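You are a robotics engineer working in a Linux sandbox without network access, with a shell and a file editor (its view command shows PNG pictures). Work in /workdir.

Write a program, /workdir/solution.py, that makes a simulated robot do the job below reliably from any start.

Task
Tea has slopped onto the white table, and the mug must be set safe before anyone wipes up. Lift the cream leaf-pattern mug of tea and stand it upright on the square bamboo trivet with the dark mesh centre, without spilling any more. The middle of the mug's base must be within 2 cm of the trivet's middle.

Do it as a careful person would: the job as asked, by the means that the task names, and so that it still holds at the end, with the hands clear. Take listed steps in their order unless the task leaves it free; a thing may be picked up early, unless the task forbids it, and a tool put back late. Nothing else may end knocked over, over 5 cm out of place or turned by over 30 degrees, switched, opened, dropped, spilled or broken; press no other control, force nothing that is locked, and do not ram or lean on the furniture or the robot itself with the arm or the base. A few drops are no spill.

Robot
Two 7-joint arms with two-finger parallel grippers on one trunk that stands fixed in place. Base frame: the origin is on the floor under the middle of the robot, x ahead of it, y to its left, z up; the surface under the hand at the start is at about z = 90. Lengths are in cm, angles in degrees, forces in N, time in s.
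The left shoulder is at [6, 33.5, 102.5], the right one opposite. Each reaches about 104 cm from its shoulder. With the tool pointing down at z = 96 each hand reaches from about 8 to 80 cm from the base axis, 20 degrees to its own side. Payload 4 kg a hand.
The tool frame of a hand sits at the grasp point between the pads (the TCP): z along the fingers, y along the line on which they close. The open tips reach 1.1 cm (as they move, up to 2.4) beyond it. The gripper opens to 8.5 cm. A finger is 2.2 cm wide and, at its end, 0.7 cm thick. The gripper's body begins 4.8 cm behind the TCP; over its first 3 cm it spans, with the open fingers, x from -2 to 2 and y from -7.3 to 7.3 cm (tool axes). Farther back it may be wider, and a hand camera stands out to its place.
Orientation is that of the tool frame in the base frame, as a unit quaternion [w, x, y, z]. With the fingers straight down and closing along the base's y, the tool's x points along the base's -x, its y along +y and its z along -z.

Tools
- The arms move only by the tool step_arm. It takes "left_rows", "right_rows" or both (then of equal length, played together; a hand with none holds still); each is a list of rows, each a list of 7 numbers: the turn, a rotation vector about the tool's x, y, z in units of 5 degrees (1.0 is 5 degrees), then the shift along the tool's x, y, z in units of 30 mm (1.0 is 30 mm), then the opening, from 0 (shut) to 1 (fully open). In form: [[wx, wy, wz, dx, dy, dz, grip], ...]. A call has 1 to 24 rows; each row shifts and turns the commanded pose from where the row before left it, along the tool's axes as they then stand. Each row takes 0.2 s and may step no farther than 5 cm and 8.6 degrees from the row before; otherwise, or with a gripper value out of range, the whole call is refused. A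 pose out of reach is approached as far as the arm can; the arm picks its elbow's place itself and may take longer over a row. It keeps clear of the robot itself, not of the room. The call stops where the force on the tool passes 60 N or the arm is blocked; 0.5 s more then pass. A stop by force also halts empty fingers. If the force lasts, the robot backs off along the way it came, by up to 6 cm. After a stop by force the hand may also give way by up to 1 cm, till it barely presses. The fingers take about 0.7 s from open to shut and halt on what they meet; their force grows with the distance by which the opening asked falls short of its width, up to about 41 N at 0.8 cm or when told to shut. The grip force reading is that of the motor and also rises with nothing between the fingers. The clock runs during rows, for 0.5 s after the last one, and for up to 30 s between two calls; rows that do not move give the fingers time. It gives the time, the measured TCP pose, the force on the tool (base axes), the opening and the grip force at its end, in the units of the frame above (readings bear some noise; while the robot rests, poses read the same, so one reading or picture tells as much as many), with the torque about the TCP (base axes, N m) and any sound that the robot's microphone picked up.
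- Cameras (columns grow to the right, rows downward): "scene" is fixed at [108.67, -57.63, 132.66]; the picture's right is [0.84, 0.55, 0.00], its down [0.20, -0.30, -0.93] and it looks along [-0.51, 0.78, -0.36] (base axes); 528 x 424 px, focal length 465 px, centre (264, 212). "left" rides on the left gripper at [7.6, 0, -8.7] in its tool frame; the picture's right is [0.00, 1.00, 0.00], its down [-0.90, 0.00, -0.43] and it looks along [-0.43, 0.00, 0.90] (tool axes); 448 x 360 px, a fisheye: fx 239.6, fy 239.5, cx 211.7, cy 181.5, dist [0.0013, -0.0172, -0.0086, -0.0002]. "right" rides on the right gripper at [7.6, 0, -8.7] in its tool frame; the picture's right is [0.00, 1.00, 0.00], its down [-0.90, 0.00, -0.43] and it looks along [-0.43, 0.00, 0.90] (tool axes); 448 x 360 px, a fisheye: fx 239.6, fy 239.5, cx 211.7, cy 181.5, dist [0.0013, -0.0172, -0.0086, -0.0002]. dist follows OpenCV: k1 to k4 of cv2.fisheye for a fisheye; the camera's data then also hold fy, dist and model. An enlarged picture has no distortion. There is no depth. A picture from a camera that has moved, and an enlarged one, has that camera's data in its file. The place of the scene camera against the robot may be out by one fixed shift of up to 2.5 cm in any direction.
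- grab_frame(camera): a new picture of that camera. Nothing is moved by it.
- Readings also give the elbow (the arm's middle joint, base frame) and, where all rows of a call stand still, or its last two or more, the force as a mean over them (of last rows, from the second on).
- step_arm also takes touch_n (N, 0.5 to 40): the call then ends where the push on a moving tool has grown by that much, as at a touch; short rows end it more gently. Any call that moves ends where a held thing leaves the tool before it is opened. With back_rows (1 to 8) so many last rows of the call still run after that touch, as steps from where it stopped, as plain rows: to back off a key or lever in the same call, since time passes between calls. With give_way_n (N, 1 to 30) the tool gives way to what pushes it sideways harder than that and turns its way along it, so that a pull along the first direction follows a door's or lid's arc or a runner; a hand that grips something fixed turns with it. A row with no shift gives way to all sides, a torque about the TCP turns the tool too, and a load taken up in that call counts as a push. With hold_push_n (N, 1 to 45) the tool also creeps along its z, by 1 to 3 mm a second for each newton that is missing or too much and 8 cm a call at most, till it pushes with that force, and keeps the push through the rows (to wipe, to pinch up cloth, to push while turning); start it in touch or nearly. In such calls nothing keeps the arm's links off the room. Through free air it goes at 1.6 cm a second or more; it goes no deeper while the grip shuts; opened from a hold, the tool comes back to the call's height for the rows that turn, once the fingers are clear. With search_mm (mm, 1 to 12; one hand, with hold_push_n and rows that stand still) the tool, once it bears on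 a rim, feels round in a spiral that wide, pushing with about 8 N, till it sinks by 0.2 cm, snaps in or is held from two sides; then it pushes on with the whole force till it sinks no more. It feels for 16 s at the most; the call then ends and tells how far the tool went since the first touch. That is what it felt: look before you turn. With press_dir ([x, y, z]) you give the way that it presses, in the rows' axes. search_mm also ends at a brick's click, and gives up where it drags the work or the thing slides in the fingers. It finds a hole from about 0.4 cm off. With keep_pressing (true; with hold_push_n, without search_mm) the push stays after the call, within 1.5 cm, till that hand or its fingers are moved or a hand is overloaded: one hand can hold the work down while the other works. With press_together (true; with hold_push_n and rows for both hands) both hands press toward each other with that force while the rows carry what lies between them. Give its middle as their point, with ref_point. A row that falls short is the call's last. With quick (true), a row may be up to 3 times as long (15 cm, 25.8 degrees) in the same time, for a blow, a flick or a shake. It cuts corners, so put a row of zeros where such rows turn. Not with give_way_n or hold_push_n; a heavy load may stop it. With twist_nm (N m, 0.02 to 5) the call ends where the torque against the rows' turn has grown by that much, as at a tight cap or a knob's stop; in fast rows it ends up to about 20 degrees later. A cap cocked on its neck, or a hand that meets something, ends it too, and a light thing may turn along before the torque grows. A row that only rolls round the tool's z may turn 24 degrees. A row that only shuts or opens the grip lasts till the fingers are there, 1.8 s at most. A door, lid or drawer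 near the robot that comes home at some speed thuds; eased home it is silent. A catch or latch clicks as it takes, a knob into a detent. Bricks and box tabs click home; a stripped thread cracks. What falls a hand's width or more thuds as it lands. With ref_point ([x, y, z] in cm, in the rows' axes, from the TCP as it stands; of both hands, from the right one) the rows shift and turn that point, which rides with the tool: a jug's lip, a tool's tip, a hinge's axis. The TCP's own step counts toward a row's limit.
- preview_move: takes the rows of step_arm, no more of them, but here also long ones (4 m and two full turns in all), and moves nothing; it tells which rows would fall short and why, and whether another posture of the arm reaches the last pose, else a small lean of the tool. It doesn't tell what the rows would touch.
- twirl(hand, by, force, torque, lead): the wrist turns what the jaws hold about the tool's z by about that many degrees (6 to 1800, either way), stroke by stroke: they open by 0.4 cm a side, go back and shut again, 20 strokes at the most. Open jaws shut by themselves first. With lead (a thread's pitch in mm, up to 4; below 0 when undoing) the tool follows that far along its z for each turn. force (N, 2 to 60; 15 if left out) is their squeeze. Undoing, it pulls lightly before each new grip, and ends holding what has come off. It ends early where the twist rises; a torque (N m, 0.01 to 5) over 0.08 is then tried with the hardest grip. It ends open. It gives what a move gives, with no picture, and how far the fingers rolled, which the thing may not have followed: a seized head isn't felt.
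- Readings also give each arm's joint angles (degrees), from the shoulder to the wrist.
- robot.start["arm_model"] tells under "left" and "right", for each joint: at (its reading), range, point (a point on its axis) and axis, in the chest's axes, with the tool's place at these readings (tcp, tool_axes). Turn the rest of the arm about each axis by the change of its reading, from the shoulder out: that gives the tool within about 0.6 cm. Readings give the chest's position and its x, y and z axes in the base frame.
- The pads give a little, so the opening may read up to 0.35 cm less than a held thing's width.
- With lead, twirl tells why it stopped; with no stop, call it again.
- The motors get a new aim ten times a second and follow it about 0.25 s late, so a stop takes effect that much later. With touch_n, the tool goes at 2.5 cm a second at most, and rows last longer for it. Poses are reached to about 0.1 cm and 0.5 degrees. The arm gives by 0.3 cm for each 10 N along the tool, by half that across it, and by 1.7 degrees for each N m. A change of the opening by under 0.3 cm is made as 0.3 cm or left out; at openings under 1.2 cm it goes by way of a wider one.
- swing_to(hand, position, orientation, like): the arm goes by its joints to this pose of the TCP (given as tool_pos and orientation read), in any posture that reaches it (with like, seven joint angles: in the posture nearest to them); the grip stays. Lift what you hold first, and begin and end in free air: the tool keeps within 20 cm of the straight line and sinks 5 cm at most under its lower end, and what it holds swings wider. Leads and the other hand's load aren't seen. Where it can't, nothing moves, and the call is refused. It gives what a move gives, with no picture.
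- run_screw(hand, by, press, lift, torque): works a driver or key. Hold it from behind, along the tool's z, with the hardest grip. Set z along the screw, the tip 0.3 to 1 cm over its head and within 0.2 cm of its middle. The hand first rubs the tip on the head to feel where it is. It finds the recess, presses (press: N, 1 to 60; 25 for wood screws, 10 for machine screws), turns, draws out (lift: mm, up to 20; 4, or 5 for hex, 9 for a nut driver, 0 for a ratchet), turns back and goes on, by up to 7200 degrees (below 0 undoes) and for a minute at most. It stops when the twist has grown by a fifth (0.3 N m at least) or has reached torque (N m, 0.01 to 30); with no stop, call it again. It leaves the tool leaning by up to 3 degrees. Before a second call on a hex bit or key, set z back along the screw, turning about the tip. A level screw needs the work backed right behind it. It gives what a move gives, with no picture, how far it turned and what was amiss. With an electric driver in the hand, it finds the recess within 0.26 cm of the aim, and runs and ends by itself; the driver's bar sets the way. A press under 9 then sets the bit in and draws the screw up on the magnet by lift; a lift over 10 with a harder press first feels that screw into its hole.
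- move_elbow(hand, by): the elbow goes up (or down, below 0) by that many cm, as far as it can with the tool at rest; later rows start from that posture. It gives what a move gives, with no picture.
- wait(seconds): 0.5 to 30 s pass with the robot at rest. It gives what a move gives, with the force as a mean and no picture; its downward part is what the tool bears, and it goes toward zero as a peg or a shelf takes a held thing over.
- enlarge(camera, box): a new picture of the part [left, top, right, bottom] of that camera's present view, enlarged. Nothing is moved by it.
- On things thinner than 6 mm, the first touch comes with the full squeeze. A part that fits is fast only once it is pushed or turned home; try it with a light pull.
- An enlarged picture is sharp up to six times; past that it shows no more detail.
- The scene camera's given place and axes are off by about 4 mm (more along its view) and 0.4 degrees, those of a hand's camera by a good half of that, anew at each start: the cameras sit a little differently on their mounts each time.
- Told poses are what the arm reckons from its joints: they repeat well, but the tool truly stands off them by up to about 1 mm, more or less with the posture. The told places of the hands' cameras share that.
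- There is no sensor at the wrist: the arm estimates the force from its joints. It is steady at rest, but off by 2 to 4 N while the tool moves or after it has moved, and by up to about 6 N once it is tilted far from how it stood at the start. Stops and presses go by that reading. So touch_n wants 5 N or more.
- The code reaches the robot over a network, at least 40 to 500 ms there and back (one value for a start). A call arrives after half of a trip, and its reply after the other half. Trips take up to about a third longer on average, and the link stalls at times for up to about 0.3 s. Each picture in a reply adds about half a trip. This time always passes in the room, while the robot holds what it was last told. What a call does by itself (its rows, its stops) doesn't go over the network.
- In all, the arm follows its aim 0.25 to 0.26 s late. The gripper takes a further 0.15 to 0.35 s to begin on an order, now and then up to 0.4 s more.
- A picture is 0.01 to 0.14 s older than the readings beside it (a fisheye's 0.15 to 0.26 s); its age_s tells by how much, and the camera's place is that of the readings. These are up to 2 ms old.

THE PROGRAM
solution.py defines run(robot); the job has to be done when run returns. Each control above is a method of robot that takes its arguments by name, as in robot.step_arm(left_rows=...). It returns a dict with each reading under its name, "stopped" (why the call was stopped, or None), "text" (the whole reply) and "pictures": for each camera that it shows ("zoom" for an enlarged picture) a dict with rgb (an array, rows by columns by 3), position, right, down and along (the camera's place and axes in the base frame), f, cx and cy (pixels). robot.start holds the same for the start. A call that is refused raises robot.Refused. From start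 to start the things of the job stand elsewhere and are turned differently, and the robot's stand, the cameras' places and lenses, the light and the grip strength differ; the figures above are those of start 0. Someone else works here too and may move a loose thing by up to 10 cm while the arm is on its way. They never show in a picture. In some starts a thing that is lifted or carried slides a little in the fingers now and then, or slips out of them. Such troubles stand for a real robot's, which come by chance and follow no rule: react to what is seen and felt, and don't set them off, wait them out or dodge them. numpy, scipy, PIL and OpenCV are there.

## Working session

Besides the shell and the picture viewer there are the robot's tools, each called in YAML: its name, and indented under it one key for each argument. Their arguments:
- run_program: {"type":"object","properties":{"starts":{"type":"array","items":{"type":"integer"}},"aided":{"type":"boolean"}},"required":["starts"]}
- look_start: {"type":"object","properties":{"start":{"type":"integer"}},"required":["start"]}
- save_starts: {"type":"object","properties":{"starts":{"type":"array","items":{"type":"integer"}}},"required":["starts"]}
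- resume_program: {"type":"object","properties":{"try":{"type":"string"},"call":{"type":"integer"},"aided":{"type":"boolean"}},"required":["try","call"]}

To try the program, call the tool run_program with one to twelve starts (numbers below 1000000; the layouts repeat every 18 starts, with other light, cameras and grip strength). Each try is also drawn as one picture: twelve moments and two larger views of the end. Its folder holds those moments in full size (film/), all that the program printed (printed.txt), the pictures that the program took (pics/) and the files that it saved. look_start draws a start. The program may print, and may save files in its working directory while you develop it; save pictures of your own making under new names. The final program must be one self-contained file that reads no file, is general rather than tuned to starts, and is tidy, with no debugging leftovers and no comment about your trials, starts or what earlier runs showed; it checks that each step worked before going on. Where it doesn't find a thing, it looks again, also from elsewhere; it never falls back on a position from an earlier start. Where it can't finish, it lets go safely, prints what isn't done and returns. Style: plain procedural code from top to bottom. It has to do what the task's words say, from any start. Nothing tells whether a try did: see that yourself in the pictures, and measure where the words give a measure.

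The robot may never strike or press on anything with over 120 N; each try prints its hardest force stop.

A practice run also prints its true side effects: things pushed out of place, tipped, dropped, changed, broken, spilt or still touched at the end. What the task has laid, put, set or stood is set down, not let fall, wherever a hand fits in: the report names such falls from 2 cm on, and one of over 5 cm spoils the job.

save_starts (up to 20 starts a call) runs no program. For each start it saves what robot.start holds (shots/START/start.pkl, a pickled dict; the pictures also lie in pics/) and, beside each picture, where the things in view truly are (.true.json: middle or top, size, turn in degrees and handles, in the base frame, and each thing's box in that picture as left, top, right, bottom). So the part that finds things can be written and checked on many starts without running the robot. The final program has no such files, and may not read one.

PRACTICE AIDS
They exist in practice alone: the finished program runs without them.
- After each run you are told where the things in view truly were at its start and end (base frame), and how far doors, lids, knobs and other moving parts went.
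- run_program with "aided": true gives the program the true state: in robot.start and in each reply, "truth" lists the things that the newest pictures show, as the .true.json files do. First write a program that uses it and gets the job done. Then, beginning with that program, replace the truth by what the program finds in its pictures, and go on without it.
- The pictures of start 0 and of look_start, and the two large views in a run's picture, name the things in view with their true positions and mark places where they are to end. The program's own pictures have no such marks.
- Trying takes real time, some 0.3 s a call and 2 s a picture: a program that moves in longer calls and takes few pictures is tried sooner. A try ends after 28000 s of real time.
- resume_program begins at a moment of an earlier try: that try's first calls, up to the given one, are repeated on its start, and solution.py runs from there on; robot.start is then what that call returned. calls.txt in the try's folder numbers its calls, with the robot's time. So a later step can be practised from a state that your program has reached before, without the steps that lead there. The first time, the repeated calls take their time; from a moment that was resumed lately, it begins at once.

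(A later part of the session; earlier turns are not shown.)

```bash
cd /workdir && python3 dev/rep.py '014_*' | cut -c1-170 | uniq -c;  python3 dev/rep.py '014_start143' v | cut -c1-200 | grep -v grab_frame | grep -v enlarge | grep -v "look \|trivet \[" | sed -n 8,70p
```

```text
      1 014_start129 t=198.9 elbow>=127 stops=4
      1   survey mug err [ 0.3 -0.1  0.0] handle err 3 trivet err [ 0.3 -0.2] true miss 41.9
      1   plan right (20, 3.0, 0, 54) hd 46->29 to [88.4 -5.1 90.9] True
      1   !! slid to depth 1.4 tilt 6 foot 90.4 to trivet 11.4 w 8.51 stop=
      1   !! slid to depth 1.4 tilt 6 foot 90.3 to trivet 11.4 w 8.18 stop=
      1   !! slid to depth 1.5 tilt 6 foot 90.3 to trivet 11.4 w 8.18 stop=
      1   survey mug err [ 0.2 -0.3  0.0] handle err 6 trivet err [ 0.4 -0.1] true miss 3.7
      1   plan right (20, 3.0, 0, 54) hd 24->19 to [88.5 -4.9 90.9] True
      1   survey mug err [ 0.3 -0.2  0.0] handle err 8 trivet err [ 0.3 -0.2] true miss 0.2
      1 014_start136 t=148.2 elbow>=115 stops=4
      1   survey mug err [ 0.0 -0.5  0.0] handle err 0 trivet err [-0.0 -0.5] true miss 31.9
      1   plan right (20, 3.0, 0, 54) hd 70->50 to [71.7  4.7 90.9] True
      1       trivet [ 0.5 -0.5]
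      1   !! slid to depth 1.5 tilt 8 foot 89.9 to trivet 11.5 w 8.51 stop=
      1   !! slid to depth 1.5 tilt 8 foot 89.8 to trivet 11.6 w 8.2 stop=
      1   !! trivet moved [0.3 0.3 0.0] in step_arm t=62.1 mug [ 63.4  -2.5 100.1]
      1   !! slid to depth 1.5 tilt 8 foot 89.8 to trivet 11.4 w 8.2 stop=
      1       look [-0.3 -0.3 -0.4] tilt 9.0 q 0.79
      1   survey mug err [ 0.1 -0.4  0.0] handle err 6 trivet err [-0.1 -0.4] true miss 3.8
      1   plan right (20, 3.0, 0, 54) hd 45->41 to [72.1  5.3 90.9] True
      1   survey mug err [ 0.3 -0.4  0.0] handle err 7 trivet err [-0.1 -0.2] true miss 0.6
      1 014_start141 t=115.5 elbow>=115 stops=2
      1   survey mug err [-0.2 -0.1  0.0] handle err 0 trivet err [-0.4 -0.2] true miss 33.2
      1   plan left (20, 3.0, 0, 54) hd 3->-8 to [93.4  5.6 90.9] True
      1   !! slid to depth 1.5 tilt 2 foot 90.7 to trivet 9.2 w 8.53 stop=
      1   !! trivet moved [0.5 0.3 0.0] in step_arm t=71.0 mug [ 86.6   0.1 100.3]
      1   survey mug err [-0.3 -0.1  0.0] handle err 7 trivet err [-0.5 -0.1] true miss 0.2
      1 014_start143 t=207.6 elbow>=115 stops=7
      1   survey mug err [0.5 0.0 0.0] handle err 3 trivet err [ 0.8 -0.1] true miss 24.1
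      1   plan left (20, 3.0, 0, 54) hd 6->4 to [87.6 24.4 90.9] True
      1   !! slid to depth 0.5 tilt 0 foot 90.0 to trivet 18.2 w 8.03 stop=
      1   survey mug err [0.5 0.0 0.0] handle err 5 trivet err [ 0.8 -0.1] true miss 18.2
      1   plan left (20, 3.0, 0, 54) hd 9->4 to [87.6 24.4 90.9] True
      1   !! trivet moved [0.3 0.2 0.0] in step_arm t=102.8 mug [ 75.1  10.7 101.5]
      1   !! slid to depth 0.6 tilt 0 foot 90.0 to trivet 13.9 w 7.99 stop=stopped in row 14 (left hand): the force on the tool changed by as muc
      1   survey mug err [0.6 0.1 0.0] handle err 5 trivet err [0.8 0.0] true miss 14.1
      1   plan left (20, 3.0, 0, 54) hd 9->4 to [87.9 24.7 90.9] True
      1       trivet [0.2 0.8]
      1   !! slid to depth 1.6 tilt 0 foot 90.9 to trivet 6.0 w 8.51 stop=
      1   !! trivet moved [1.5 1.3 0.0] in step_arm t=171.7 mug [ 83.2  20.4 100.3]
      1   survey mug err [0.7 0.1 0.0] handle err 6 trivet err [ 0.5 -0.0] true miss 0.2
      1 014_start161 t=105.5 elbow>=117 stops=2
      1   survey mug err [ 0.2 -0.0  0.0] handle err 3 trivet err [ 0.3 -0.1] true miss 24.1
      1   plan left (20, 3.0, 0, 54) hd 6->4 to [87.1 24.4 90.9] True
      1       trivet [0.4 0.9]
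      1   !! slid to depth 1.7 tilt 0 foot 90.9 to trivet 9.1 w 8.52 stop=
      1   survey mug err [0.3 0.1 0.0] handle err 5 trivet err [-0.0 -0.1] true miss 0.2
      1 014_start172 t=120.1 elbow>=132 stops=2
      1   survey mug err [ 0.1 -0.4  0.0] handle err 0 trivet err [ 0.2 -0.1] true miss 31.9
      1   plan right (20, 3.0, 0, 54) hd 70->50 to [71.9  5.1 90.9] True
      1       trivet [ 0.0 -0.9]
      1   !! slid to depth 1.8 tilt 0 foot 90.9 to trivet 7.7 w 8.52 stop=
      1       trivet [1.6 2.1]
      1   survey mug err [ 0.3 -0.3  0.0] handle err 8 trivet err [-0.0 -0.3] true miss 0.5
      1 014_start177 t=111.9 elbow>=116 stops=2
      1   survey mug err [-0.1  0.1  0.0] handle err 0 trivet err [-0.2  0.2] true miss 33.2
      1   plan left (20, 3.0, 0, 54) hd 3->-7 to [93.6  6.0 90.9] True
      1   !! slid to depth 1.5 tilt 2 foot 90.8 to trivet 9.2 w 8.53 stop=
      1   !! trivet moved [0.4 0.3 0.0] in step_arm t=69.8 mug [ 86.8   0.2 100.3]
      1       trivet [-0.5 -0.6]
      1   survey mug err [-0.2  0.1  0.0] handle err 3 trivet err [-0.3  0.2] true miss 0.3
      1 014_start178 t=114.9 elbow>=128 stops=2
      1   survey mug err [0.2 0.4 0.0] handle err 3 trivet err [-0.1  0.3] true miss 20.0
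      1   plan right (20, 3.0, 0, 54) hd 46->57 to [ 60.1 -16.2  90.9] True
      1   !! slid to depth 1.8 tilt 0 foot 90.9 to trivet 7.5 w 8.5 stop=
      1   survey mug err [0.1 0.5 0.0] handle err 1 trivet err [-0.1  0.4] true miss 0.2
    step_arm t=36.7 [71.5  6.1 96.5] F[ 0.0 -2.2  1.9] w8.51 mug[71.4  5.9 99.4] tilt 0 yaw 57.0 hd 6 
    step_arm t=38.8 [71.4  6.1 96.5] F[ 2.1 -1.6  2.2] w7.96 mug[71.4  6.0 99.4] tilt 0 yaw 57.0 hd 6 
    step_arm t=41.0 [71.5  6.1 98.6] F[-0.2 -2.8 -4.4] w7.96 mug[ 71.4   6.0 101.6] tilt 0 yaw 57.0 hd 6 
  !! slid to depth 0.5 tilt 0 foot 90.0 to trivet 18.2 w 8.03 stop=
    step_arm t=45.8 [75.3 10.8 98.9] F[-1.5 -4.4  3.1] w8.03 mug[75.1 10.6 99.4] tilt 0 yaw 58.0 hd 5 
    step_arm t=49.1 [75.3 10.8 98.9] F[ 0.1 -3.6 -0.2] w7.99 mug[75.1 10.6 99.4] tilt 0 yaw 58.0 hd 5 stopped in row 9 (left hand): the force on the tool changed by as much as was as
    step_arm t=51.4 [75.3 10.8 98.9] F[-0.3 -3.4 -1.8] w7.99 mug[75.1 10.6 99.4] tilt 0 yaw 58.0 hd 5 stopped in row 9 (left hand): the force on the tool changed by as much as was as
    step_arm t=52.6 [75.3 10.8 98.9] F[-0.1 -3.4  0.4] w8.51 mug[75.1 10.6 99.4] tilt 0 yaw 58.0 hd 5 
    step_arm t=56.4 [ 67.4  10.1 101.9] F[ 0.2 -2.8  1.0] w8.51 mug[75.1 10.6 99.4] tilt 0 yaw 58.0 hd 5 
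    step_arm t=59.5 [ 67.4  10.1 120.0] F[ 1.2 -3.3  1.5] w8.51 mug[75.1 10.6 99.4] tilt 0 yaw 58.0 hd 5 
    swing_to t=68.3 [ 40.0  43.0 135.0] F[ 1.3 -1.5  1.3] w8.51 mug[75.1 10.6 99.4] tilt 0 yaw 58.0 hd -40 
  survey mug err [0.5 0.0 0.0] handle err 5 trivet err [ 0.8 -0.1] true miss 18.2
    swing_to t=76.8 [ 65.7   9.0 120.4] F[ 1.0 -2.8  0.8] w8.51 mug[75.1 10.6 99.4] tilt 0 yaw 58.0 hd 9 
    move_elbow t=78.0 [ 65.7   9.1 120.5] F[ 0.1 -3.1  0.4] w8.51 mug[75.1 10.6 99.4] tilt 0 yaw 58.0 hd 9 
  plan left (20, 3.0, 0, 54) hd 9->4 to [87.6 24.4 90.9] True
    step_arm t=81.2 [ 65.7   9.1 108.3] F[ 0.3 -1.3  2.3] w8.51 mug[75.1 10.6 99.4] tilt 0 yaw 58.0 hd 9 
    step_arm t=86.8 [67.3  9.6 99.5] F[-0.5 -1.5  0.5] w8.51 mug[75.1 10.6 99.4] tilt 0 yaw 58.0 hd 9 
    step_arm t=88.0 [67.3  9.5 99.2] F[-0.1 -1.5  0.3] w8.51 mug[75.1 10.6 99.4] tilt 0 yaw 58.0 hd 9 
    step_arm t=93.6 [75.1 10.8 96.3] F[ 0.3 -3.4 -1.1] w8.51 mug[75.1 10.6 99.4] tilt 0 yaw 58.0 hd 9 
    step_arm t=94.4 [75.1 10.8 96.4] F[ 0.2 -3.3 -1.1] w8.51 mug[75.1 10.6 99.4] tilt 0 yaw 58.0 hd 9 
    step_arm t=96.3 [75.1 10.8 96.4] F[-1.5 -3.4 -1.4] w7.99 mug[75.1 10.7 99.4] tilt 0 yaw 58.0 hd 9 
    step_arm t=98.5 [75.1 10.8 98.5] F[-0.6 -2.5 -5.6] w7.99 mug[ 75.1  10.7 101.5] tilt 0 yaw 58.0 hd 9 
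  !! trivet moved [0.3 0.2 0.0] in step_arm t=102.8 mug [ 75.1  10.7 101.5]
  !! slid to depth 0.6 tilt 0 foot 90.0 to trivet 13.9 w 7.99 stop=stopped in row 14 (left hand): the force on the tool changed by as muc
    step_arm t=102.8 [78.2 14.5 98.8] F[ 1.2 -0.7  2.4] w7.99 mug[77.7 14.4 99.4] tilt 0 yaw 58.0 hd 7 stopped in row 14 (left hand): the force on the tool changed by as much as was a
    step_arm t=105.5 [78.2 14.4 98.8] F[ 0.9 -1.6  0.1] w7.99 mug[77.7 14.2 99.4] tilt 0 yaw 58.0 hd 7 stopped in row 6 (left hand): the force on the tool changed by as much as was as
    step_arm t=107.8 [78.2 14.4 98.9] F[ 0.7 -2.1 -0.3] w7.99 mug[77.7 14.2 99.4] tilt 0 yaw 58.0 hd 7 stopped in row 9 (left hand): the force on the tool changed by as much as was as
    step_arm t=108.8 [78.3 14.4 98.9] F[ 0.3 -1.8  1.6] w8.51 mug[77.7 14.2 99.4] tilt 0 yaw 58.0 hd 7 
    step_arm t=112.6 [ 70.3  13.3 101.8] F[ 1.4 -1.3  0.3] w8.51 mug[77.7 14.2 99.4] tilt 0 yaw 58.0 hd 7 
    step_arm t=115.6 [ 70.3  13.4 120.0] F[ 1.4 -3.2  0.7] w8.51 mug[77.7 14.2 99.4] tilt 0 yaw 58.0 hd 7 
    swing_to t=124.2 [ 40.0  43.0 135.0] F[ 0.1 -1.1  1.1] w8.51 mug[77.7 14.2 99.4] tilt 0 yaw 58.0 hd -40 
  survey mug err [0.6 0.1 0.0] handle err 5 trivet err [0.8 0.0] true miss 14.1
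    swing_to t=132.7 [ 68.4  12.8 120.4] F[-1.0 -1.1  1.5] w8.51 mug[77.7 14.2 99.4] tilt 0 yaw 58.0 hd 9 
    move_elbow t=134.0 [ 68.4  12.7 120.4] F[ 0.4 -1.0  1.6] w8.51 mug[77.7 14.2 99.4] tilt 0 yaw 58.0 hd 9 
  plan left (20, 3.0, 0, 54) hd 9->4 to [87.9 24.7 90.9] True
    step_arm t=137.1 [ 68.4  12.8 108.3] F[ 1.3 -0.9  2.4] w8.51 mug[77.7 14.2 99.4] tilt 0 yaw 58.0 hd 9 
    step_arm t=142.8 [69.9 13.2 99.5] F[ 0.3 -4.1  1.2] w8.51 mug[77.7 14.2 99.4] tilt 0 yaw 58.0 hd 9 
    step_arm t=144.0 [69.9 13.2 99.2] F[-0.7 -3.9  1.5] w8.51 mug[77.7 14.2 99.4] tilt 0 yaw 58.0 hd 9 
    step_arm t=149.7 [77.8 14.3 96.3] F[-1.9 -3.0 -0.1] w8.51 mug[77.7 14.2 99.4] tilt 0 yaw 58.0 hd 9 
    step_arm t=150.5 [77.8 14.3 96.3] F[-1.3 -3.1 -0.2] w8.51 mug[77.7 14.2 99.4] tilt 0 yaw 58.0 hd 9 
    step_arm t=152.6 [77.8 14.3 96.4] F[ 0.0 -4.1  3.6] w7.99 mug[77.8 14.2 99.4] tilt 0 yaw 58.0 hd 9 
    step_arm t=154.8 [77.8 14.2 98.5] F[ 0.3 -3.4 -6.0] w7.99 mug[ 77.8  14.2 101.5] tilt 0 yaw 58.0 hd 9 
    step_arm t=159.4 [80.2 17.1 98.7] F[-0.1 -2.8 -4.3] w7.99 mug[ 80.1  17.0 101.6] tilt 1 yaw 57.0 hd 8 
    step_arm t=163.9 [82.4 19.7 98.7] F[-0.2 -2.5 -3.7] w7.99 mug[ 82.3  19.7 101.6] tilt 1 yaw 56.0 hd 6 
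    step_arm t=166.3 [83.1 20.4 98.7] F[ 0.2 -2.2 -3.5] w7.99 mug[ 83.0  20.3 101.6] tilt 1 yaw 56.0 hd 6 
  !! slid to depth 1.6 tilt 0 foot 90.9 to trivet 6.0 w 8.51 stop=
    step_arm t=167.6 [83.0 20.4 98.7] F[-0.4 -2.4  0.3] w8.51 mug[ 83.2  20.4 100.3] tilt 0 yaw 60.0 hd 6 
    step_arm t=169.3 [83.0 20.4 98.7] F[-0.7 -2.5  0.8] w8.07 mug[ 83.2  20.4 100.3] tilt 0 yaw 60.0 hd 6 
  !! trivet moved [1.5 1.3 0.0] in step_arm t=171.7 mug [ 83.2  20.4 100.3]
    step_arm t=171.7 [84.9 22.2 98.7] F[-1.4 -4.3  3.6] w8.03 mug[ 85.0  22.2 100.3] tilt 1 yaw 58.0 hd 5 
    step_arm t=174.3 [84.9 22.3 99.8] F[ 0.4 -2.7 -3.7] w8.03 mug[ 85.1  22.2 101.5] tilt 1 yaw 58.0 hd 5 
    step_arm t=178.1 [87.4 24.8 99.9] F[ 0.8 -2.6 -4.0] w8.03 mug[ 87.5  24.7 101.5] tilt 1 yaw 57.0 hd 4 
    step_arm t=181.0 [ 88.6  26.2 100.0] F[ 0.7 -3.7 -5.1] w8.03 mug[ 88.8  26.1 101.6] tilt 1 yaw 57.0 hd 4 
    step_arm t=186.3 [88.6 26.2 98.7] F[ 0.5 -3.0  0.6] w8.03 mug[ 88.8  26.1 100.3] tilt 0 yaw 57.0 hd 4 stopped in row 19 (left hand): the force on the tool changed by as much as was a
    step_arm t=188.7 [88.5 26.1 98.7] F[ 0.1 -3.3  1.3] w8.03 mug[ 88.8  26.0 100.3] tilt 0 yaw 57.0 hd 4 stopped in row 9 (left hand): the force on the tool changed by as much as was as
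    step_arm t=189.7 [88.5 26.2 98.7] F[ 1.3 -2.7  2.0] w8.51 mug[ 88.7  26.0 100.3] tilt 0 yaw 57.0 hd 4 
    step_arm t=193.5 [ 80.6  25.7 101.7] F[ 1.6 -3.2  1.1] w8.51 mug[ 88.7  26.0 100.3] tilt 0 yaw 57.0 hd 4 
    step_arm t=196.5 [ 80.7  25.6 120.0] F[ 0.2 -3.0  1.2] w8.51 mug[ 88.7  26.0 100.3] tilt 0 yaw 57.0 hd 4 
    swing_to t=207.6 [ 40.0  43.0 135.0] F[ 0.1 -0.4  2.2] w8.51 mug[ 88.7  26.0 100.3] tilt 0 yaw 57.0 hd -40 
  survey mug err [0.7 0.1 0.0] handle err 6 trivet err [ 0.5 -0.0] true miss 0.2
```

```bash
cd /workdir && wc dev/core.py && cat -n dev/core.py
```

```text
  676  4143 31486 dev/core.py
     1	"""Lift the leaf-pattern mug of tea and stand it on the middle of the bamboo trivet.
     2	
     3	Both hands go to lookouts, from which their cameras find the mug, its handle and the trivet. One hand
     4	takes the mug round its body, carries it low and level in short stages and sets it down by touch. It then
     5	goes back to its lookout, and all this repeats until the cameras show the mug on the trivet's middle.
     6	Lengths are in cm, angles in degrees, places in the base frame.
     7	"""
     8	import cv2
     9	import numpy as np
    10	from scipy.ndimage import map_coordinates, maximum_filter, shift
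    11	from scipy.optimize import least_squares
    12	from scipy.spatial.transform import Rotation
    13	
    14	UP = np.array([0.0, 0.0, 1.0])
    15	TABLE_Z = 90.0
    16	
    17	# The things. The handle's middle line is given as (distance from the mug's axis, depth under the rim).
    18	MUG_HEIGHT, MUG_RADIUS, MOUTH_RADIUS = 9.4, 4.0, 3.65
    19	HANDLE_RADIUS = 0.52
    20	HANDLE_LINE = np.array([[4.8, 1.7], [5.5, 1.8], [6.1, 1.9], [6.7, 2.15], [7.2, 2.7], [7.4, 3.4],
    21	                        [7.35, 4.0], [7.15, 4.6], [6.8, 5.3], [6.3, 5.9], [5.6, 6.35], [4.8, 6.7]])
    22	TRIVET_HALF, TRIVET_THICK, MESH_RADIUS = 7.55, 0.9, 4.87
    23	TRIVET_Z = TABLE_Z + TRIVET_THICK
    24	
    25	# The robot. Beyond LOADED_REACH from its shoulder an arm begins to sag under the full mug.
    26	SIDES = {"left": 1, "right": -1}
    27	UPPER_ARM, FOREARM, WRIST_TO_TCP = 42.1, 31.4, 31.0
    28	LOADED_REACH = 93.5
    29	PALM_EDGE = np.array([2.0, 0.0, -5.2])
    30	OPEN, SHUT = 1.0, 0.0
    31	
    32	# The left hand's lookouts as (TCP, heading, pitch), in the order of trying; the right hand's mirror them.
    33	LOOKOUTS = [((40, 43, 135), -40, 40), ((55, 36, 136), -20, 45), ((42, 30, 138), -45, 65)]
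    34	LOOKOUT_JOINTS = [-15, -5, 40, 75, -50, 100, 70]
    35	
    36	# The grips as (pitch, depth of the TCP under the rim, where the handle lies from the hand's heading, give or take).
    37	GRIPS = [(20, 3.0, 0, 54), (32, 2.6, 0, 54), (45, 2.6, 0, 50), (50, 2.5, 180, 25)]
    38	STAND_OFF = 8.5
    39	
    40	CARRY_Z = TABLE_Z + 2.2
    41	FAR_STAGE, NEAR_STAGE = 6.0, 3.5
    42	NEAR_ENOUGH = 1.3
    43	ROUNDS = 8
    44	
    45	
    46	# ------------------------------------------------------------------ geometry
    47	
    48	def toward(heading):
    49	    """The level unit vector of a heading, or of each of several."""
    50	    angle = np.radians(heading)
    51	    return np.stack([np.cos(angle), np.sin(angle), np.zeros_like(angle)], -1)
    52	
    53	
    54	def heading_of(vector):
    55	    return np.degrees(np.arctan2(vector[1], vector[0]))
    56	
    57	
    58	def wrap(angle):
    59	    return (angle + 180) % 360 - 180
    60	
    61	
    62	def unit(vectors):
    63	    return vectors / np.maximum(np.linalg.norm(vectors, axis=-1, keepdims=True), 1e-9)
    64	
    65	
    66	def apart(a, b):
    67	    """The level distance between two places."""
    68	    return np.hypot(a[0] - b[0], a[1] - b[1])
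    69	
    70	
    71	def at_height(place, z):
    72	    return np.array([place[0], place[1], z])
    73	
    74	
    75	def turn_by(x, y, z=0.0):
    76	    """The matrix of a rotation vector."""
    77	    return Rotation.from_rotvec([x, y, z], degrees=True).as_matrix()
    78	
    79	
    80	def tool_axes(heading, pitch):
    81	    """The tool's axes with the fingers along heading, pitched down, closing level, and the camera on top."""
    82	    z = np.cos(np.radians(pitch)) * toward(heading) - np.sin(np.radians(pitch)) * UP
    83	    y = toward(heading - 90)
    84	    return np.column_stack([np.cross(y, z), y, z])
    85	
    86	
    87	# ------------------------------------------------------------------ pictures
    88	
    89	def with_layers(pic):
    90	    """Add logarithmic layers, whose steps don't depend on brightness or colour cast."""
    91	    log = cv2.GaussianBlur(np.log(pic["rgb"].astype(np.float32) + 8), (0, 0), 0.7)
    92	    return dict(pic, blue=log[..., 2], brown=log[..., 0] - log[..., 2], grey=log.mean(-1))
    93	
    94	
    95	def take_picture(robot, camera):
    96	    return with_layers(robot.grab_frame(camera=camera)["pictures"][camera])
    97	
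    98	
    99	def take_enlarged(robot, camera, pic, place, half_size):
   100	    """An enlarged picture of what lies round a place, or None if that is out of the camera's view."""
   101	    height, width = pic["grey"].shape
   102	    column, row = project(pic, place)
   103	    if not (0 < column < width and 0 < row < height):
   104	        return None
   105	    half = max(24, pic["f"] * half_size / np.linalg.norm(place - pic["position"]))
   106	    box = np.clip([column - half, row - half, column + half, row + half], 0, [width, height] * 2)
   107	    return with_layers(robot.enlarge(camera=camera, box=box.astype(int).tolist())["pictures"]["zoom"])
   108	
   109	
   110	def project(pic, points):
   111	    """The pixels (column, row) at which the picture shows these places."""
   112	    ray = points - pic["position"]
   113	    x, y, z = ray @ pic["right"], ray @ pic["down"], ray @ pic["along"]
   114	    if pic.get("model") == "fisheye":
   115	        r = np.maximum(np.hypot(x, y), 1e-9)
   116	        angle = np.minimum(np.arctan2(r, z), 1.4)
   117	        scale = angle * np.polyval([*pic["dist"][::-1], 1], angle ** 2) / r
   118	    else:
   119	        scale = 1 / np.maximum(z, 1e-3)
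   120	    return np.stack([pic["cx"] + pic["f"] * scale * x, pic["cy"] + pic.get("fy", pic["f"]) * scale * y], -1)
   121	
   122	
   123	def read(image, pixels):
   124	    """The image's values at these pixels; nan outside it."""
   125	    return map_coordinates(image, [pixels[..., 1], pixels[..., 0]], order=1, cval=np.nan)
   126	
   127	
   128	def sample(pic, layer, points):
   129	    return read(pic[layer], project(pic, points))
   130	
   131	
   132	def rise(pic, layer, points, step):
   133	    """How much the layer rises from a step before each point to a step beyond it."""
   134	    return np.nan_to_num(sample(pic, layer, points + step) - sample(pic, layer, points - step))
   135	
   136	
   137	def ring_spots(pic, z, brown_radii, plain_radii):
   138	    """The three best places at height z that have brown all round them at some radii and none at the others."""
   139	    step = 0.5
   140	    x, y = np.meshgrid(np.arange(15, 130, step), np.arange(-70, 70, step), indexing="ij")
   141	    places = np.stack([x, y, np.full_like(x, z)], -1)
   142	    brown = sample(pic, "brown", places)
   143	    contrasts = []
   144	    for way in toward(np.arange(0, 360, 15.0)):
   145	        inner, outer = ([shift(brown, -way[:2] * radius / step, order=0, cval=np.nan) for radius in radii]
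   146	                        for radii in (brown_radii, plain_radii))
   147	        contrasts.append(np.tanh(np.nan_to_num(np.min(inner, 0) - np.max(outer, 0)) / 0.5))
   148	    score = cv2.GaussianBlur(np.mean(contrasts, 0), (0, 0), 1.0)
   149	    peaks = (score == maximum_filter(score, 13)) & (score > 0.15)
   150	    return list(places[peaks][np.argsort(-score[peaks])[:3]])
   151	
   152	
   153	def fit_outline(pic, layer, outline, guess, looseness, reaches):
   154	    """Move a model's outline onto the picture's edges.
   155	
   156	    outline(params) gives points, the outline's direction at each, and the direction in which the layer rises
   157	    across it. Edges are sought within each of the reaches in turn; looseness tells how far each parameter may
   158	    well lie from the guess. Returns the parameters and, for each point, whether an edge bears it out.
   159	    """
   160	    params = guess = np.array(guess, float)
   161	    for reach in reaches:
   162	        points, along, rising = outline(params)
   163	        pixels = project(pic, points)
   164	        normal = unit((project(pic, points + 0.1 * along) - pixels)[:, ::-1] * [1, -1])
   165	        normal *= np.sign(((project(pic, points + 0.1 * rising) - pixels) * normal).sum(1))[:, None]
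   166	        per_cm = pic["f"] / np.linalg.norm(points.mean(0) - pic["position"])
   167	        offsets = np.linspace(-reach, reach, 61) * per_cm
   168	        gap = max(1.5, 0.08 * per_cm)
   169	        ahead, behind = (read(pic[layer], pixels + (offsets + g)[:, None, None] * normal) for g in (gap, -gap))
   170	        steps = np.nan_to_num(ahead - behind)
   171	        best = steps.argmax(0)
   172	        seen = (steps.max(0) > 0.08) & (best > 0) & (best < len(offsets) - 1)
   173	        edges = pixels + offsets[best, None] * normal
   174	
   175	        def misses(p):
   176	            return ((project(pic, outline(p)[0]) - edges) * normal).sum(1) / per_cm
   177	
   178	        def residuals(p):
   179	            miss = misses(p)[seen]
   180	            return np.r_[miss / np.hypot(1, 5 * miss / reach), 0.05 * (p - guess) / looseness]
   181	
   182	        params = least_squares(residuals, params, max_nfev=20).x
   183	    return params, seen & (np.abs(misses(params)) < max(0.12, 1.5 / per_cm))
   184	
   185	
   186	# ------------------------------------------------------------------ finding the mug
   187	
   188	def mouth_outline(params):
   189	    """The rim's inner edge, from the rim's middle (x, y, z), the mug's lean about x and y, and the edge's radius."""
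   190	    lean = turn_by(*params[3:5])
   191	    ways = np.arange(0, 360, 4.0)
   192	    out = toward(ways) @ lean.T
   193	    return params[:3] + params[5] * out, toward(ways + 90) @ lean.T, out
   194	
   195	
   196	def fit_mug(pic, guess, close):
   197	    """The rim's middle and the mug's lean near a guess, or None. Only a close view tells the rim's height."""
   198	    steps = np.arange(-2.1, 2.2, 0.3)
   199	    heights = np.arange(-3.6, 1.9, 0.6) if close else 0
   200	    tries = guess + np.stack(np.meshgrid(steps, steps, heights), -1).reshape(-1, 1, 3)
   201	    ways = toward(np.arange(0, 360, 10.0))
   202	    score = np.clip(rise(pic, "blue", tries + MOUTH_RADIUS * ways, 0.25 * ways), -0.4, 0.4).sum(1)
   203	    start = [*tries[score.argmax(), 0], 0, 0, MOUTH_RADIUS]
   204	    looseness = np.array([5, 5, 3, 15, 15, 0.0001] if close else [5, 5, 0.0001, 15, 15, 0.02])
   205	    params, borne = fit_outline(pic, "blue", mouth_outline, start, looseness, [0.7, 0.4, 0.2, 0.2])
   206	    if borne.mean() < (0.5 if close else 0.65) or np.hypot(*params[3:5]) > 25:
   207	        return None
   208	    return {"rim": params[:3], "lean": turn_by(*params[3:5]), "pic": pic, "quality": borne.mean(), "radius": params[5]}
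   209	
   210	
   211	def leaf_cover(view, headings):
   212	    """The share of the mug's wall that is dark leaves, at each heading; 0 where the wall faces away."""
   213	    pic, ways = view["pic"], toward(headings)
   214	    wall = MUG_RADIUS * ways - np.linspace(1.2, 8.2, 50)[:, None, None] * UP
   215	    grey = np.nan_to_num(sample(pic, "grey", view["rim"] + wall @ view["lean"].T))
   216	    glaze = cv2.morphologyEx(grey, cv2.MORPH_CLOSE, np.ones((13, 5)))
   217	    facing = ways @ toward(heading_of(pic["position"] - view["rim"])) > 0.45
   218	    return (glaze - grey > 0.35).mean(0) * facing
   219	
   220	
   221	def handle_edges(view, headings):
   222	    """How well edges run along both sides of a handle that points to each heading."""
   223	    pic, rim = view["pic"], view["rim"]
   224	    line = rim + (HANDLE_LINE[:, :1] * toward(headings)[:, None] - HANDLE_LINE[:, 1:] * UP) @ view["lean"].T
   225	    sight = unit(pic["position"] - line)
   226	    side = unit(np.cross(np.gradient(line, axis=1), sight))
   227	    ray = (line + np.linspace(0, 14, 29)[:, None, None, None] * sight - rim) @ view["lean"]
   228	    hidden = ((np.hypot(ray[..., 0], ray[..., 1]) < MUG_RADIUS + 0.3) & (ray[..., 2] < 0.3)).any(0)
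   229	    points = line + HANDLE_RADIUS * np.outer([1, -1], [0.7, 1, 1.3])[..., None, None, None] * side
   230	    smooth = dict(pic, grey=cv2.GaussianBlur(pic["grey"], (0, 0), 1.0))
   231	    across, along = (np.abs(rise(smooth, "grey", points, 0.12 * way)) for way in (side, np.cross(side, sight)))
   232	    edges = np.clip((across - 1.5 * along) / 0.08, -1, 1).max(1).mean(0)
   233	    return np.where(hidden, 0.2, edges).mean(1)
   234	
   235	
   236	def find_mug(robot, pics):
   237	    """Enlarged views of the leaf-pattern mug by camera, and its handle's heading; no views if it isn't found."""
   238	    headings = np.arange(0, 360, 3.0)
   239	    spots = [ring_spots(pic, TABLE_Z + MUG_HEIGHT, [1.2, 2.7], [4.6]) for pic in pics.values()]
   240	    for spot in [found[rank] for rank in range(3) for found in spots if rank < len(found)]:
   241	        views = {}
   242	        for camera, pic in pics.items():
   243	            enlarged = take_enlarged(robot, camera, pic, spot - 3 * UP, 11)
   244	            view = enlarged and fit_mug(enlarged, spot, close=False)
   245	            if view:
   246	                views[camera] = view
   247	        leaves = np.max([leaf_cover(view, headings) for view in views.values()] or [0 * headings], 0)
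   248	        if (leaves > 0.15).sum() >= 4:
   249	            # The wall is bare on both sides of the handle.
   250	            score = sum(handle_edges(view, headings) for view in views.values())
   251	            score -= maximum_filter(leaves, 13, mode="wrap")
   252	            return views, headings[score.argmax()]
   253	    return {}, None
   254	
   255	
   256	# ------------------------------------------------------------------ finding the trivet
   257	
   258	def trivet_outline(params, eye):
   259	    """The bamboo's rounded edges, from its middle (x, y) and its turn: four sides, then the circle round the mesh."""
   260	    middle = at_height(params, TRIVET_Z - 0.2)
   261	    sides = params[2] + np.repeat([0, 90, 180, 270], 15)
   262	    out, along = toward(sides), toward(sides + 90)
   263	    square = middle + TRIVET_HALF * out + np.tile(np.linspace(-5.8, 5.8, 15), 4)[:, None] * along
   264	    square[:, 2] -= 0.7 * TRIVET_THICK * (((eye - square) * out).sum(1) > 0)
   265	    ways = np.arange(0, 360, 9.0)
   266	    return (np.vstack([square, middle + MESH_RADIUS * toward(ways)]), np.vstack([along, toward(ways + 90)]),
   267	            np.vstack([-out, toward(ways)]))
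   268	
   269	
   270	def fit_trivet(pic, guess):
   271	    """The middle of the trivet's top near a guess, or None if too little of it shows."""
   272	    def outline(params):
   273	        return trivet_outline(params, pic["position"])
   274	
   275	    steps = np.arange(-2.4, 2.5, 0.4)
   276	    moves = np.stack(np.meshgrid(steps, steps, 0), -1).reshape(-1, 1, 3)
   277	    tries = []
   278	    for turn in range(0, 90, 5):
   279	        points, _, rising = outline([guess[0], guess[1], turn])
   280	        score = np.clip(rise(pic, "brown", points + moves, 0.4 * rising), -0.3, 0.3).sum(1)
< truncated lines 283-403 >
...(unit(to_wrist - elbow) @ fingers, -1, 1)))
   402	    across = max(0, -np.sign(shoulder[1]) * heading_of(to_wrist) - 60)
   403	    cost = (bend / 90) ** 2 + (across / 12) ** 2 + (max(0, 40 - span) / 10) ** 2 + max(0, span - 70) / 5
   404	    return cost if bend < 100 else np.inf
   405	
   406	
   407	def approach_poses(mug, grip, heading):
   408	    """The hand's poses above the mug, in front of it and round it."""
   409	    pitch, depth = grip[:2]
   410	    axes = mug["lean"] @ tool_axes(heading, pitch)
   411	    tcp = mug["rim"] - mug["lean"] @ (depth * UP + 0.15 * toward(heading))
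   412	    above = mug["rim"] - 10 * toward(heading) + 9 * UP, tool_axes(heading, max(pitch, 35))
   413	    return [above, (tcp - STAND_OFF * axes[:, 2], axes), (tcp, axes)]
   414	
   415	
   416	def carry_pose(place, grip, heading):
   417	    return at_height(place, CARRY_Z + MUG_HEIGHT - grip[1]), tool_axes(heading, grip[0])
   418	
   419	
   420	def endings(now, hand, grip, mug, trivet):
   421	    """Where this hand could put the mug, as (cost, place, heading): on the trivet, or else at a halt on the way."""
   422	    shoulder = shoulder_of(now, hand)
   423	    distance = apart(mug["rim"], trivet)
   424	    halts = [mug["rim"] + (trivet - mug["rim"]) * gone / distance for gone in np.arange(0, distance - 17, 8)]
   425	    found = []
   426	    for place in [trivet, *(halts or [mug["rim"]])]:
   427	        overreach = max(0, apart(place, shoulder) - LOADED_REACH)
   428	        detour = 0 if place is trivet else 6 + apart(place, trivet) / 20 + 10 * overreach
   429	        for heading in heading_of(place - shoulder) + np.arange(-70, 71, 10):
   430	            cost = strain(shoulder, carry_pose(place, grip, heading)) + detour + overreach ** 2 / 5
   431	            if cost < np.inf:
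   432	                found.append((cost, place, heading))
   433	    return found
   434	
   435	
   436	def plans_for(now, mug, trivet):
   437	    """The ways of moving the mug (hand, grip, headings, resting place), the easiest first."""
   438	    finisher = min(SIDES, key=lambda hand: apart(trivet, shoulder_of(now, hand)))
   439	    handy = heading_of(trivet - shoulder_of(now, finisher))
   440	    plans = []
   441	    for hand in SIDES:
   442	        shoulder = shoulder_of(now, hand)
   443	        overreach = max(0, apart(mug["rim"], shoulder) - LOADED_REACH + 2)
   444	        for rank, grip in enumerate(GRIPS):
   445	            ends = endings(now, hand, grip, mug, trivet)
   446	            for off in np.linspace(-grip[3], grip[3], 9):
   447	                heading = wrap(mug["handle"] - grip[2] - off)
   448	                cost = max(strain(shoulder, pose) for pose in approach_poses(mug, grip, heading))
   449	                cost += 0.5 * rank + 0.4 * (off / grip[3]) ** 2 + 2 * overreach
   450	                if cost == np.inf or not ends:
   451	                    continue
   452	                # At a halt, the handle should come to point away from the hand that is to finish.
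   453	                total, place, last = min(
   454	                    ((cost + more + abs(wrap(last - heading)) / 200
   455	                      + (place is not trivet) * abs(wrap(last + grip[2] + off - handy)) / 30, place, last)
   456	                     for more, place, last in ends), key=lambda end: end[0])
   457	                plans.append((total, {"hand": hand, "grip": grip, "heading": heading, "place": place,
   458	                                      "last heading": last, "to trivet": place is trivet}))
   459	    return [plan for _, plan in sorted(plans, key=lambda entry: entry[0])]
   460	
   461	
   462	def reach_over(robot, now, mug, trivet):
   463	    """Bring a hand high over the mug, elbow up, for the easiest plan that its arm can follow; return that plan."""
   464	    for plan in plans_for(now, mug, trivet)[:12]:
   465	        hand, grip, heading = plan["hand"], plan["grip"], plan["heading"]
   466	        poses = approach_poses(mug, grip, heading)
   467	        above, axes = poses[0]
   468	        azimuth = heading_of(above - WRIST_TO_TCP * axes[:, 2] - shoulder_of(now, hand))
   469	        if swing(robot, now, hand, (above + 12 * UP, axes), [-SIDES[hand] * azimuth, 30, 0, 90, 0, -10, 0]):
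   470	            now.update(robot.move_elbow(hand=hand, by=20))
   471	            poses = [pose_of(now, hand), *poses, carry_pose(mug["rim"], grip, heading),
   472	                     carry_pose(plan["place"], grip, plan["last heading"])]
   473	            if "fall short" not in robot.preview_move(**{hand + "_rows": rows_through(poses, OPEN)})["text"]:
   474	                return plan
   475	        go_to_lookouts(robot, now, LOOKOUTS[0])
   476	    return None
   477	
   478	
   479	# ------------------------------------------------------------------ handling the mug
   480	
   481	def camera_offset(pic, pose, width):
   482	    """How far the hand's camera sits off its told place, in tool axes, judged by where it shows the open pads."""
   483	    points, along, rising = [], [], []
   484	    for side in (-1, 1):
   485	        for z in np.linspace(-2.3, 0.4, 12):
   486	            points.append([-1.1, side * width / 2, z])
   487	            along.append([0, 0, 1])
   488	            rising.append([0, -side, 0])
   489	        for y in np.linspace(0.15, 0.55, 5):
   490	            points.append([1.1, side * (width / 2 + y), 0.85])
   491	            along.append([0, 1, 0])
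   492	            rising.append([0, 0, 1])
   493	    tcp, axes = pose
   494	
   495	    def outline(offset):
   496	        return tcp + (points - offset) @ axes.T, along @ axes.T, rising @ axes.T
   497	
   498	    offset, borne = fit_outline(pic, "grey", outline, np.zeros(3), 0.5, [0.5, 0.25])
   499	    return offset if borne.mean() > 0.7 else np.zeros(3)
   500	
   501	
   502	def look_close(robot, now, plan, guess):
   503	    """The mug near a guess, as the working hand's camera sees it, or None."""
   504	    hand = plan["hand"]
   505	    for _ in range(2):
   506	        pic, pose = take_picture(robot, hand), pose_of(now, hand)
   507	        if "camera offset" not in plan:
   508	            plan["camera offset"] = camera_offset(pic, pose, now[hand + "_width"])
   509	        pic["position"] = pic["position"] + pose[1] @ plan["camera offset"]
   510	        pic["blue"][int(project(pic, pose[0] + pose[1] @ PALM_EDGE)[1]):] = np.nan
   511	        mug = fit_mug(pic, guess, close=True)
   512	        if mug:
   513	            return mug
   514	    return None
   515	
   516	
   517	def holds_mug(now, hand):
   518	    return 2 * MUG_RADIUS - 0.5 < now[hand + "_width"] < 2 * MUG_RADIUS + 0.4
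   519	
   520	
   521	def grasp(robot, now, plan, mug):
   522	    """Come up to the mug, looking again at each pose, and shut on it. Returns the mug as last seen, or None."""
   523	    hand = plan["hand"]
   524	    legs = [(2, {}, 2.0), (0.6, {"touch_n": 14}, 1.0), (0.6, {"touch_n": 8}, 0.6)]
   525	    for leg, (step, options, allowed) in enumerate(legs):
   526	        pose = approach_poses(mug, plan["grip"], plan["heading"])[leg]
   527	        move(robot, now, hand, pose, OPEN, step, **options)
   528	        if not is_at(now, hand, pose):
   529	            print("The hand didn't get to its place by the mug.")
   530	            return None
   531	        seen = look_close(robot, now, plan, mug["rim"])
   532	        if not seen or apart(seen["rim"], mug["rim"]) > allowed:
   533	            print("The mug is no longer where it was.")
   534	            return None
   535	        mug = seen if seen["lean"][2, 2] < np.cos(np.radians(4)) else dict(seen, lean=np.eye(3))
   536	    set_fingers(robot, now, hand, SHUT)
   537	    if not holds_mug(now, hand):
   538	        print("The fingers didn't shut on the mug's body.")
   539	        return None
   540	    return mug
   541	
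   542	
   543	def base_of(mug):
   544	    return mug["rim"] - MUG_HEIGHT * mug["lean"][:, 2]
   545	
   546	
   547	def watch_trivet(robot, plan, mug, trivet):
   548	    """Where the trivet is now; where it last was if it is hidden from both hands.
   549	
   550	    The idle hand's camera sees the held mug as well, which tells how far off its aim is.
   551	    """
   552	    idle = next(hand for hand in SIDES if hand != plan["hand"])
   553	    pic = take_picture(robot, idle)
   554	    middle = find_trivet(robot, idle, pic, [trivet])
   555	    if middle is None:
   556	        middle = find_trivet(robot, plan["hand"], mug["pic"], [trivet])
   557	        return trivet if middle is None else middle
   558	    if apart(mug["rim"], middle) < 20:
   559	        enlarged = take_enlarged(robot, idle, pic, mug["rim"], 8)
   560	        view = enlarged and fit_mug(enlarged, mug["rim"], close=False)
   561	        if view:
   562	            plan["idle error"] = at_height(view["rim"] - mug["rim"], 0)
   563	    return middle - plan.get("idle error", 0)
   564	
   565	
   566	def reason_to_regrip(now, plan, mug, place):
   567	    """Why this grip won't bring the mug to its place, or None."""
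   568	    tcp, axes = pose_of(now, plan["hand"])
   569	    mug_axis, axis_as_gripped = mug["lean"][:, 2], axes @ tool_axes(0, plan["grip"][0])[2]
   570	    if (mug["rim"] - tcp) @ mug_axis < 1.5 or mug_axis @ axis_as_gripped < np.cos(np.radians(8)):
   571	        return "The fingers have slid on the mug"
   572	    if strain(shoulder_of(now, plan["hand"]), carry_pose(place, plan["grip"], plan["last heading"])) == np.inf:
   573	        return "The trivet has gone out of this grip's reach"
   574	    return None
   575	
   576	
   577	def on_even_ground(base, trivet):
   578	    """Whether the mug would stand level if it were set down here: wholly on the table, or well inside the trivet."""
   579	    near_edge = TRIVET_HALF - 1.2 < apart(base, trivet) < np.sqrt(2) * TRIVET_HALF + MUG_RADIUS
   580	    return base[2] < TABLE_Z + 0.4 or not near_edge
   581	
   582	
   583	def carry(robot, now, plan, mug, trivet):
   584	    """Carry the mug to just above its place, seeing after each stage how it hangs and where the trivet is.
   585	
   586	    Ends early, on even ground where it can, if the grip won't do. Returns the trivet's latest place.
   587	    """
   588	    hand, place = plan["hand"], plan["place"]
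   589	    shoulder = shoulder_of(now, hand)
   590	    target, turn, hitches = at_height(base_of(mug), CARRY_Z), 0, 0
   591	    for _ in range(40):
   592	        # The stage puts the middle of the mug's base on the target, with the mug upright.
   593	        tcp, axes = pose_of(now, hand)
   594	        change = turn_by(0, 0, turn) @ mug["lean"].T
   595	        rim_in_hand = axes.T @ (mug["rim"] - tcp)
   596	        pose = target + change @ (tcp - base_of(mug)), change @ axes
   597	        stopped = move(robot, now, hand, pose, SHUT, 0.6, touch_n=14)
   598	
   599	        tcp, axes = pose_of(now, hand)
   600	        mug = holds_mug(now, hand) and look_close(robot, now, plan, tcp + axes @ rim_in_hand)
   601	        if not mug:
   602	            print("The mug has slipped from its place in the fingers.")
   603	            break
   604	        trivet = watch_trivet(robot, plan, mug, trivet)
   605	        if plan["to trivet"]:
   606	            short = np.clip(apart(trivet, shoulder) - LOADED_REACH - 1, 0, 0.5)
   607	            place = trivet - short * toward(heading_of(trivet - shoulder))
   608	
   609	        base = base_of(mug)
   610	        left, turn_left = apart(base, place), wrap(plan["last heading"] - heading_of(axes[:, 2]))
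   611	        if left < 0.4 and (plan["to trivet"] or abs(turn_left) < 5):
   612	            break
   613	        sunk = base[2] < target[2] - 0.45
   614	        hitches += bool(stopped or sunk)
   615	        reason = "The arm keeps falling short" if hitches > 4 else reason_to_regrip(now, plan, mug, place)
   616	        if reason and on_even_ground(base, trivet) or hitches > 7:
   617	            print(f"{reason}; setting the mug down for a new grip.")
   618	            break
   619	
   620	        # A mug that has sunk is raised on the spot. Stages are short near the trivet, lest a slipping mug shove it.
   621	        gone = 0 if sunk else min(left, NEAR_STAGE if apart(base, trivet) < 18 else FAR_STAGE)
   622	        share = gone / left if left > 0.4 else 1
   623	        turn = np.clip(share * turn_left, -20, 20)
   624	        target = at_height(base + share * (place - base), CARRY_Z)
   625	    return trivet
   626	
   627	
   628	def set_down(robot, now, plan):
   629	    """Lower the mug until it is felt to bear on something twice at the same height, and tell whether it did."""
   630	    hand, lowest = plan["hand"], TABLE_Z + MUG_HEIGHT - plan["grip"][1] - 1.5
   631	    last_touch = np.inf
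   632	    for _ in range(5):
   633	        tcp, axes = pose_of(now, hand)
   634	        if not move(robot, now, hand, (at_height(tcp, lowest), axes), SHUT, 0.2, touch_n=7):
   635	            return False
   636	        touch = pose_of(now, hand)[0][2]
   637	        if last_touch - touch < 0.4:
   638	            return True
   639	        last_touch = touch
   640	    return False
   641	
   642	
   643	def let_go(robot, now, hand):
   644	    """Open the fingers and, where they are near the table, draw them back along themselves."""
   645	    set_fingers(robot, now, hand, OPEN)
   646	    tcp, axes = pose_of(now, hand)
   647	    if tcp[2] < TABLE_Z + MUG_HEIGHT + 7:
   648	        move(robot, now, hand, (tcp - STAND_OFF * axes[:, 2], axes), OPEN, 1)
   649	
   650	
   651	def run(robot):
   652	    now, trivet_hints = dict(robot.start), []
   653	    for rounds_left in range(ROUNDS, -1, -1):
   654	        found = survey(robot, now, trivet_hints)
   655	        if not found:
   656	            print("Not done: the mug and the trivet can't both be seen from any lookout.")
   657	            return
   658	        mug, trivet = found
   659	        miss = apart(mug["rim"], trivet)
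   660	        if miss < NEAR_ENOUGH:
   661	            print(f"Done: the mug stands {miss:.1f} cm from the trivet's middle.")
   662	            return
   663	        plan = rounds_left and reach_over(robot, now, mug, trivet)
   664	        if not plan:
   665	            print(f"Not done: the mug stands {miss:.1f} cm from the trivet's middle.")
   666	            return
   667	
   668	        try:
   669	            mug = grasp(robot, now, plan, mug)
   670	            if mug:
   671	                trivet_hints = [carry(robot, now, plan, mug, trivet)]
   672	        except robot.Refused as refusal:
   673	            print(f"The robot refused a step: {refusal}")
   674	        if holds_mug(now, plan["hand"]) and not set_down(robot, now, plan):
   675	            print("The mug wasn't felt to touch down, though it is as low as the table.")
   676	        let_go(robot, now, plan["hand"])
```

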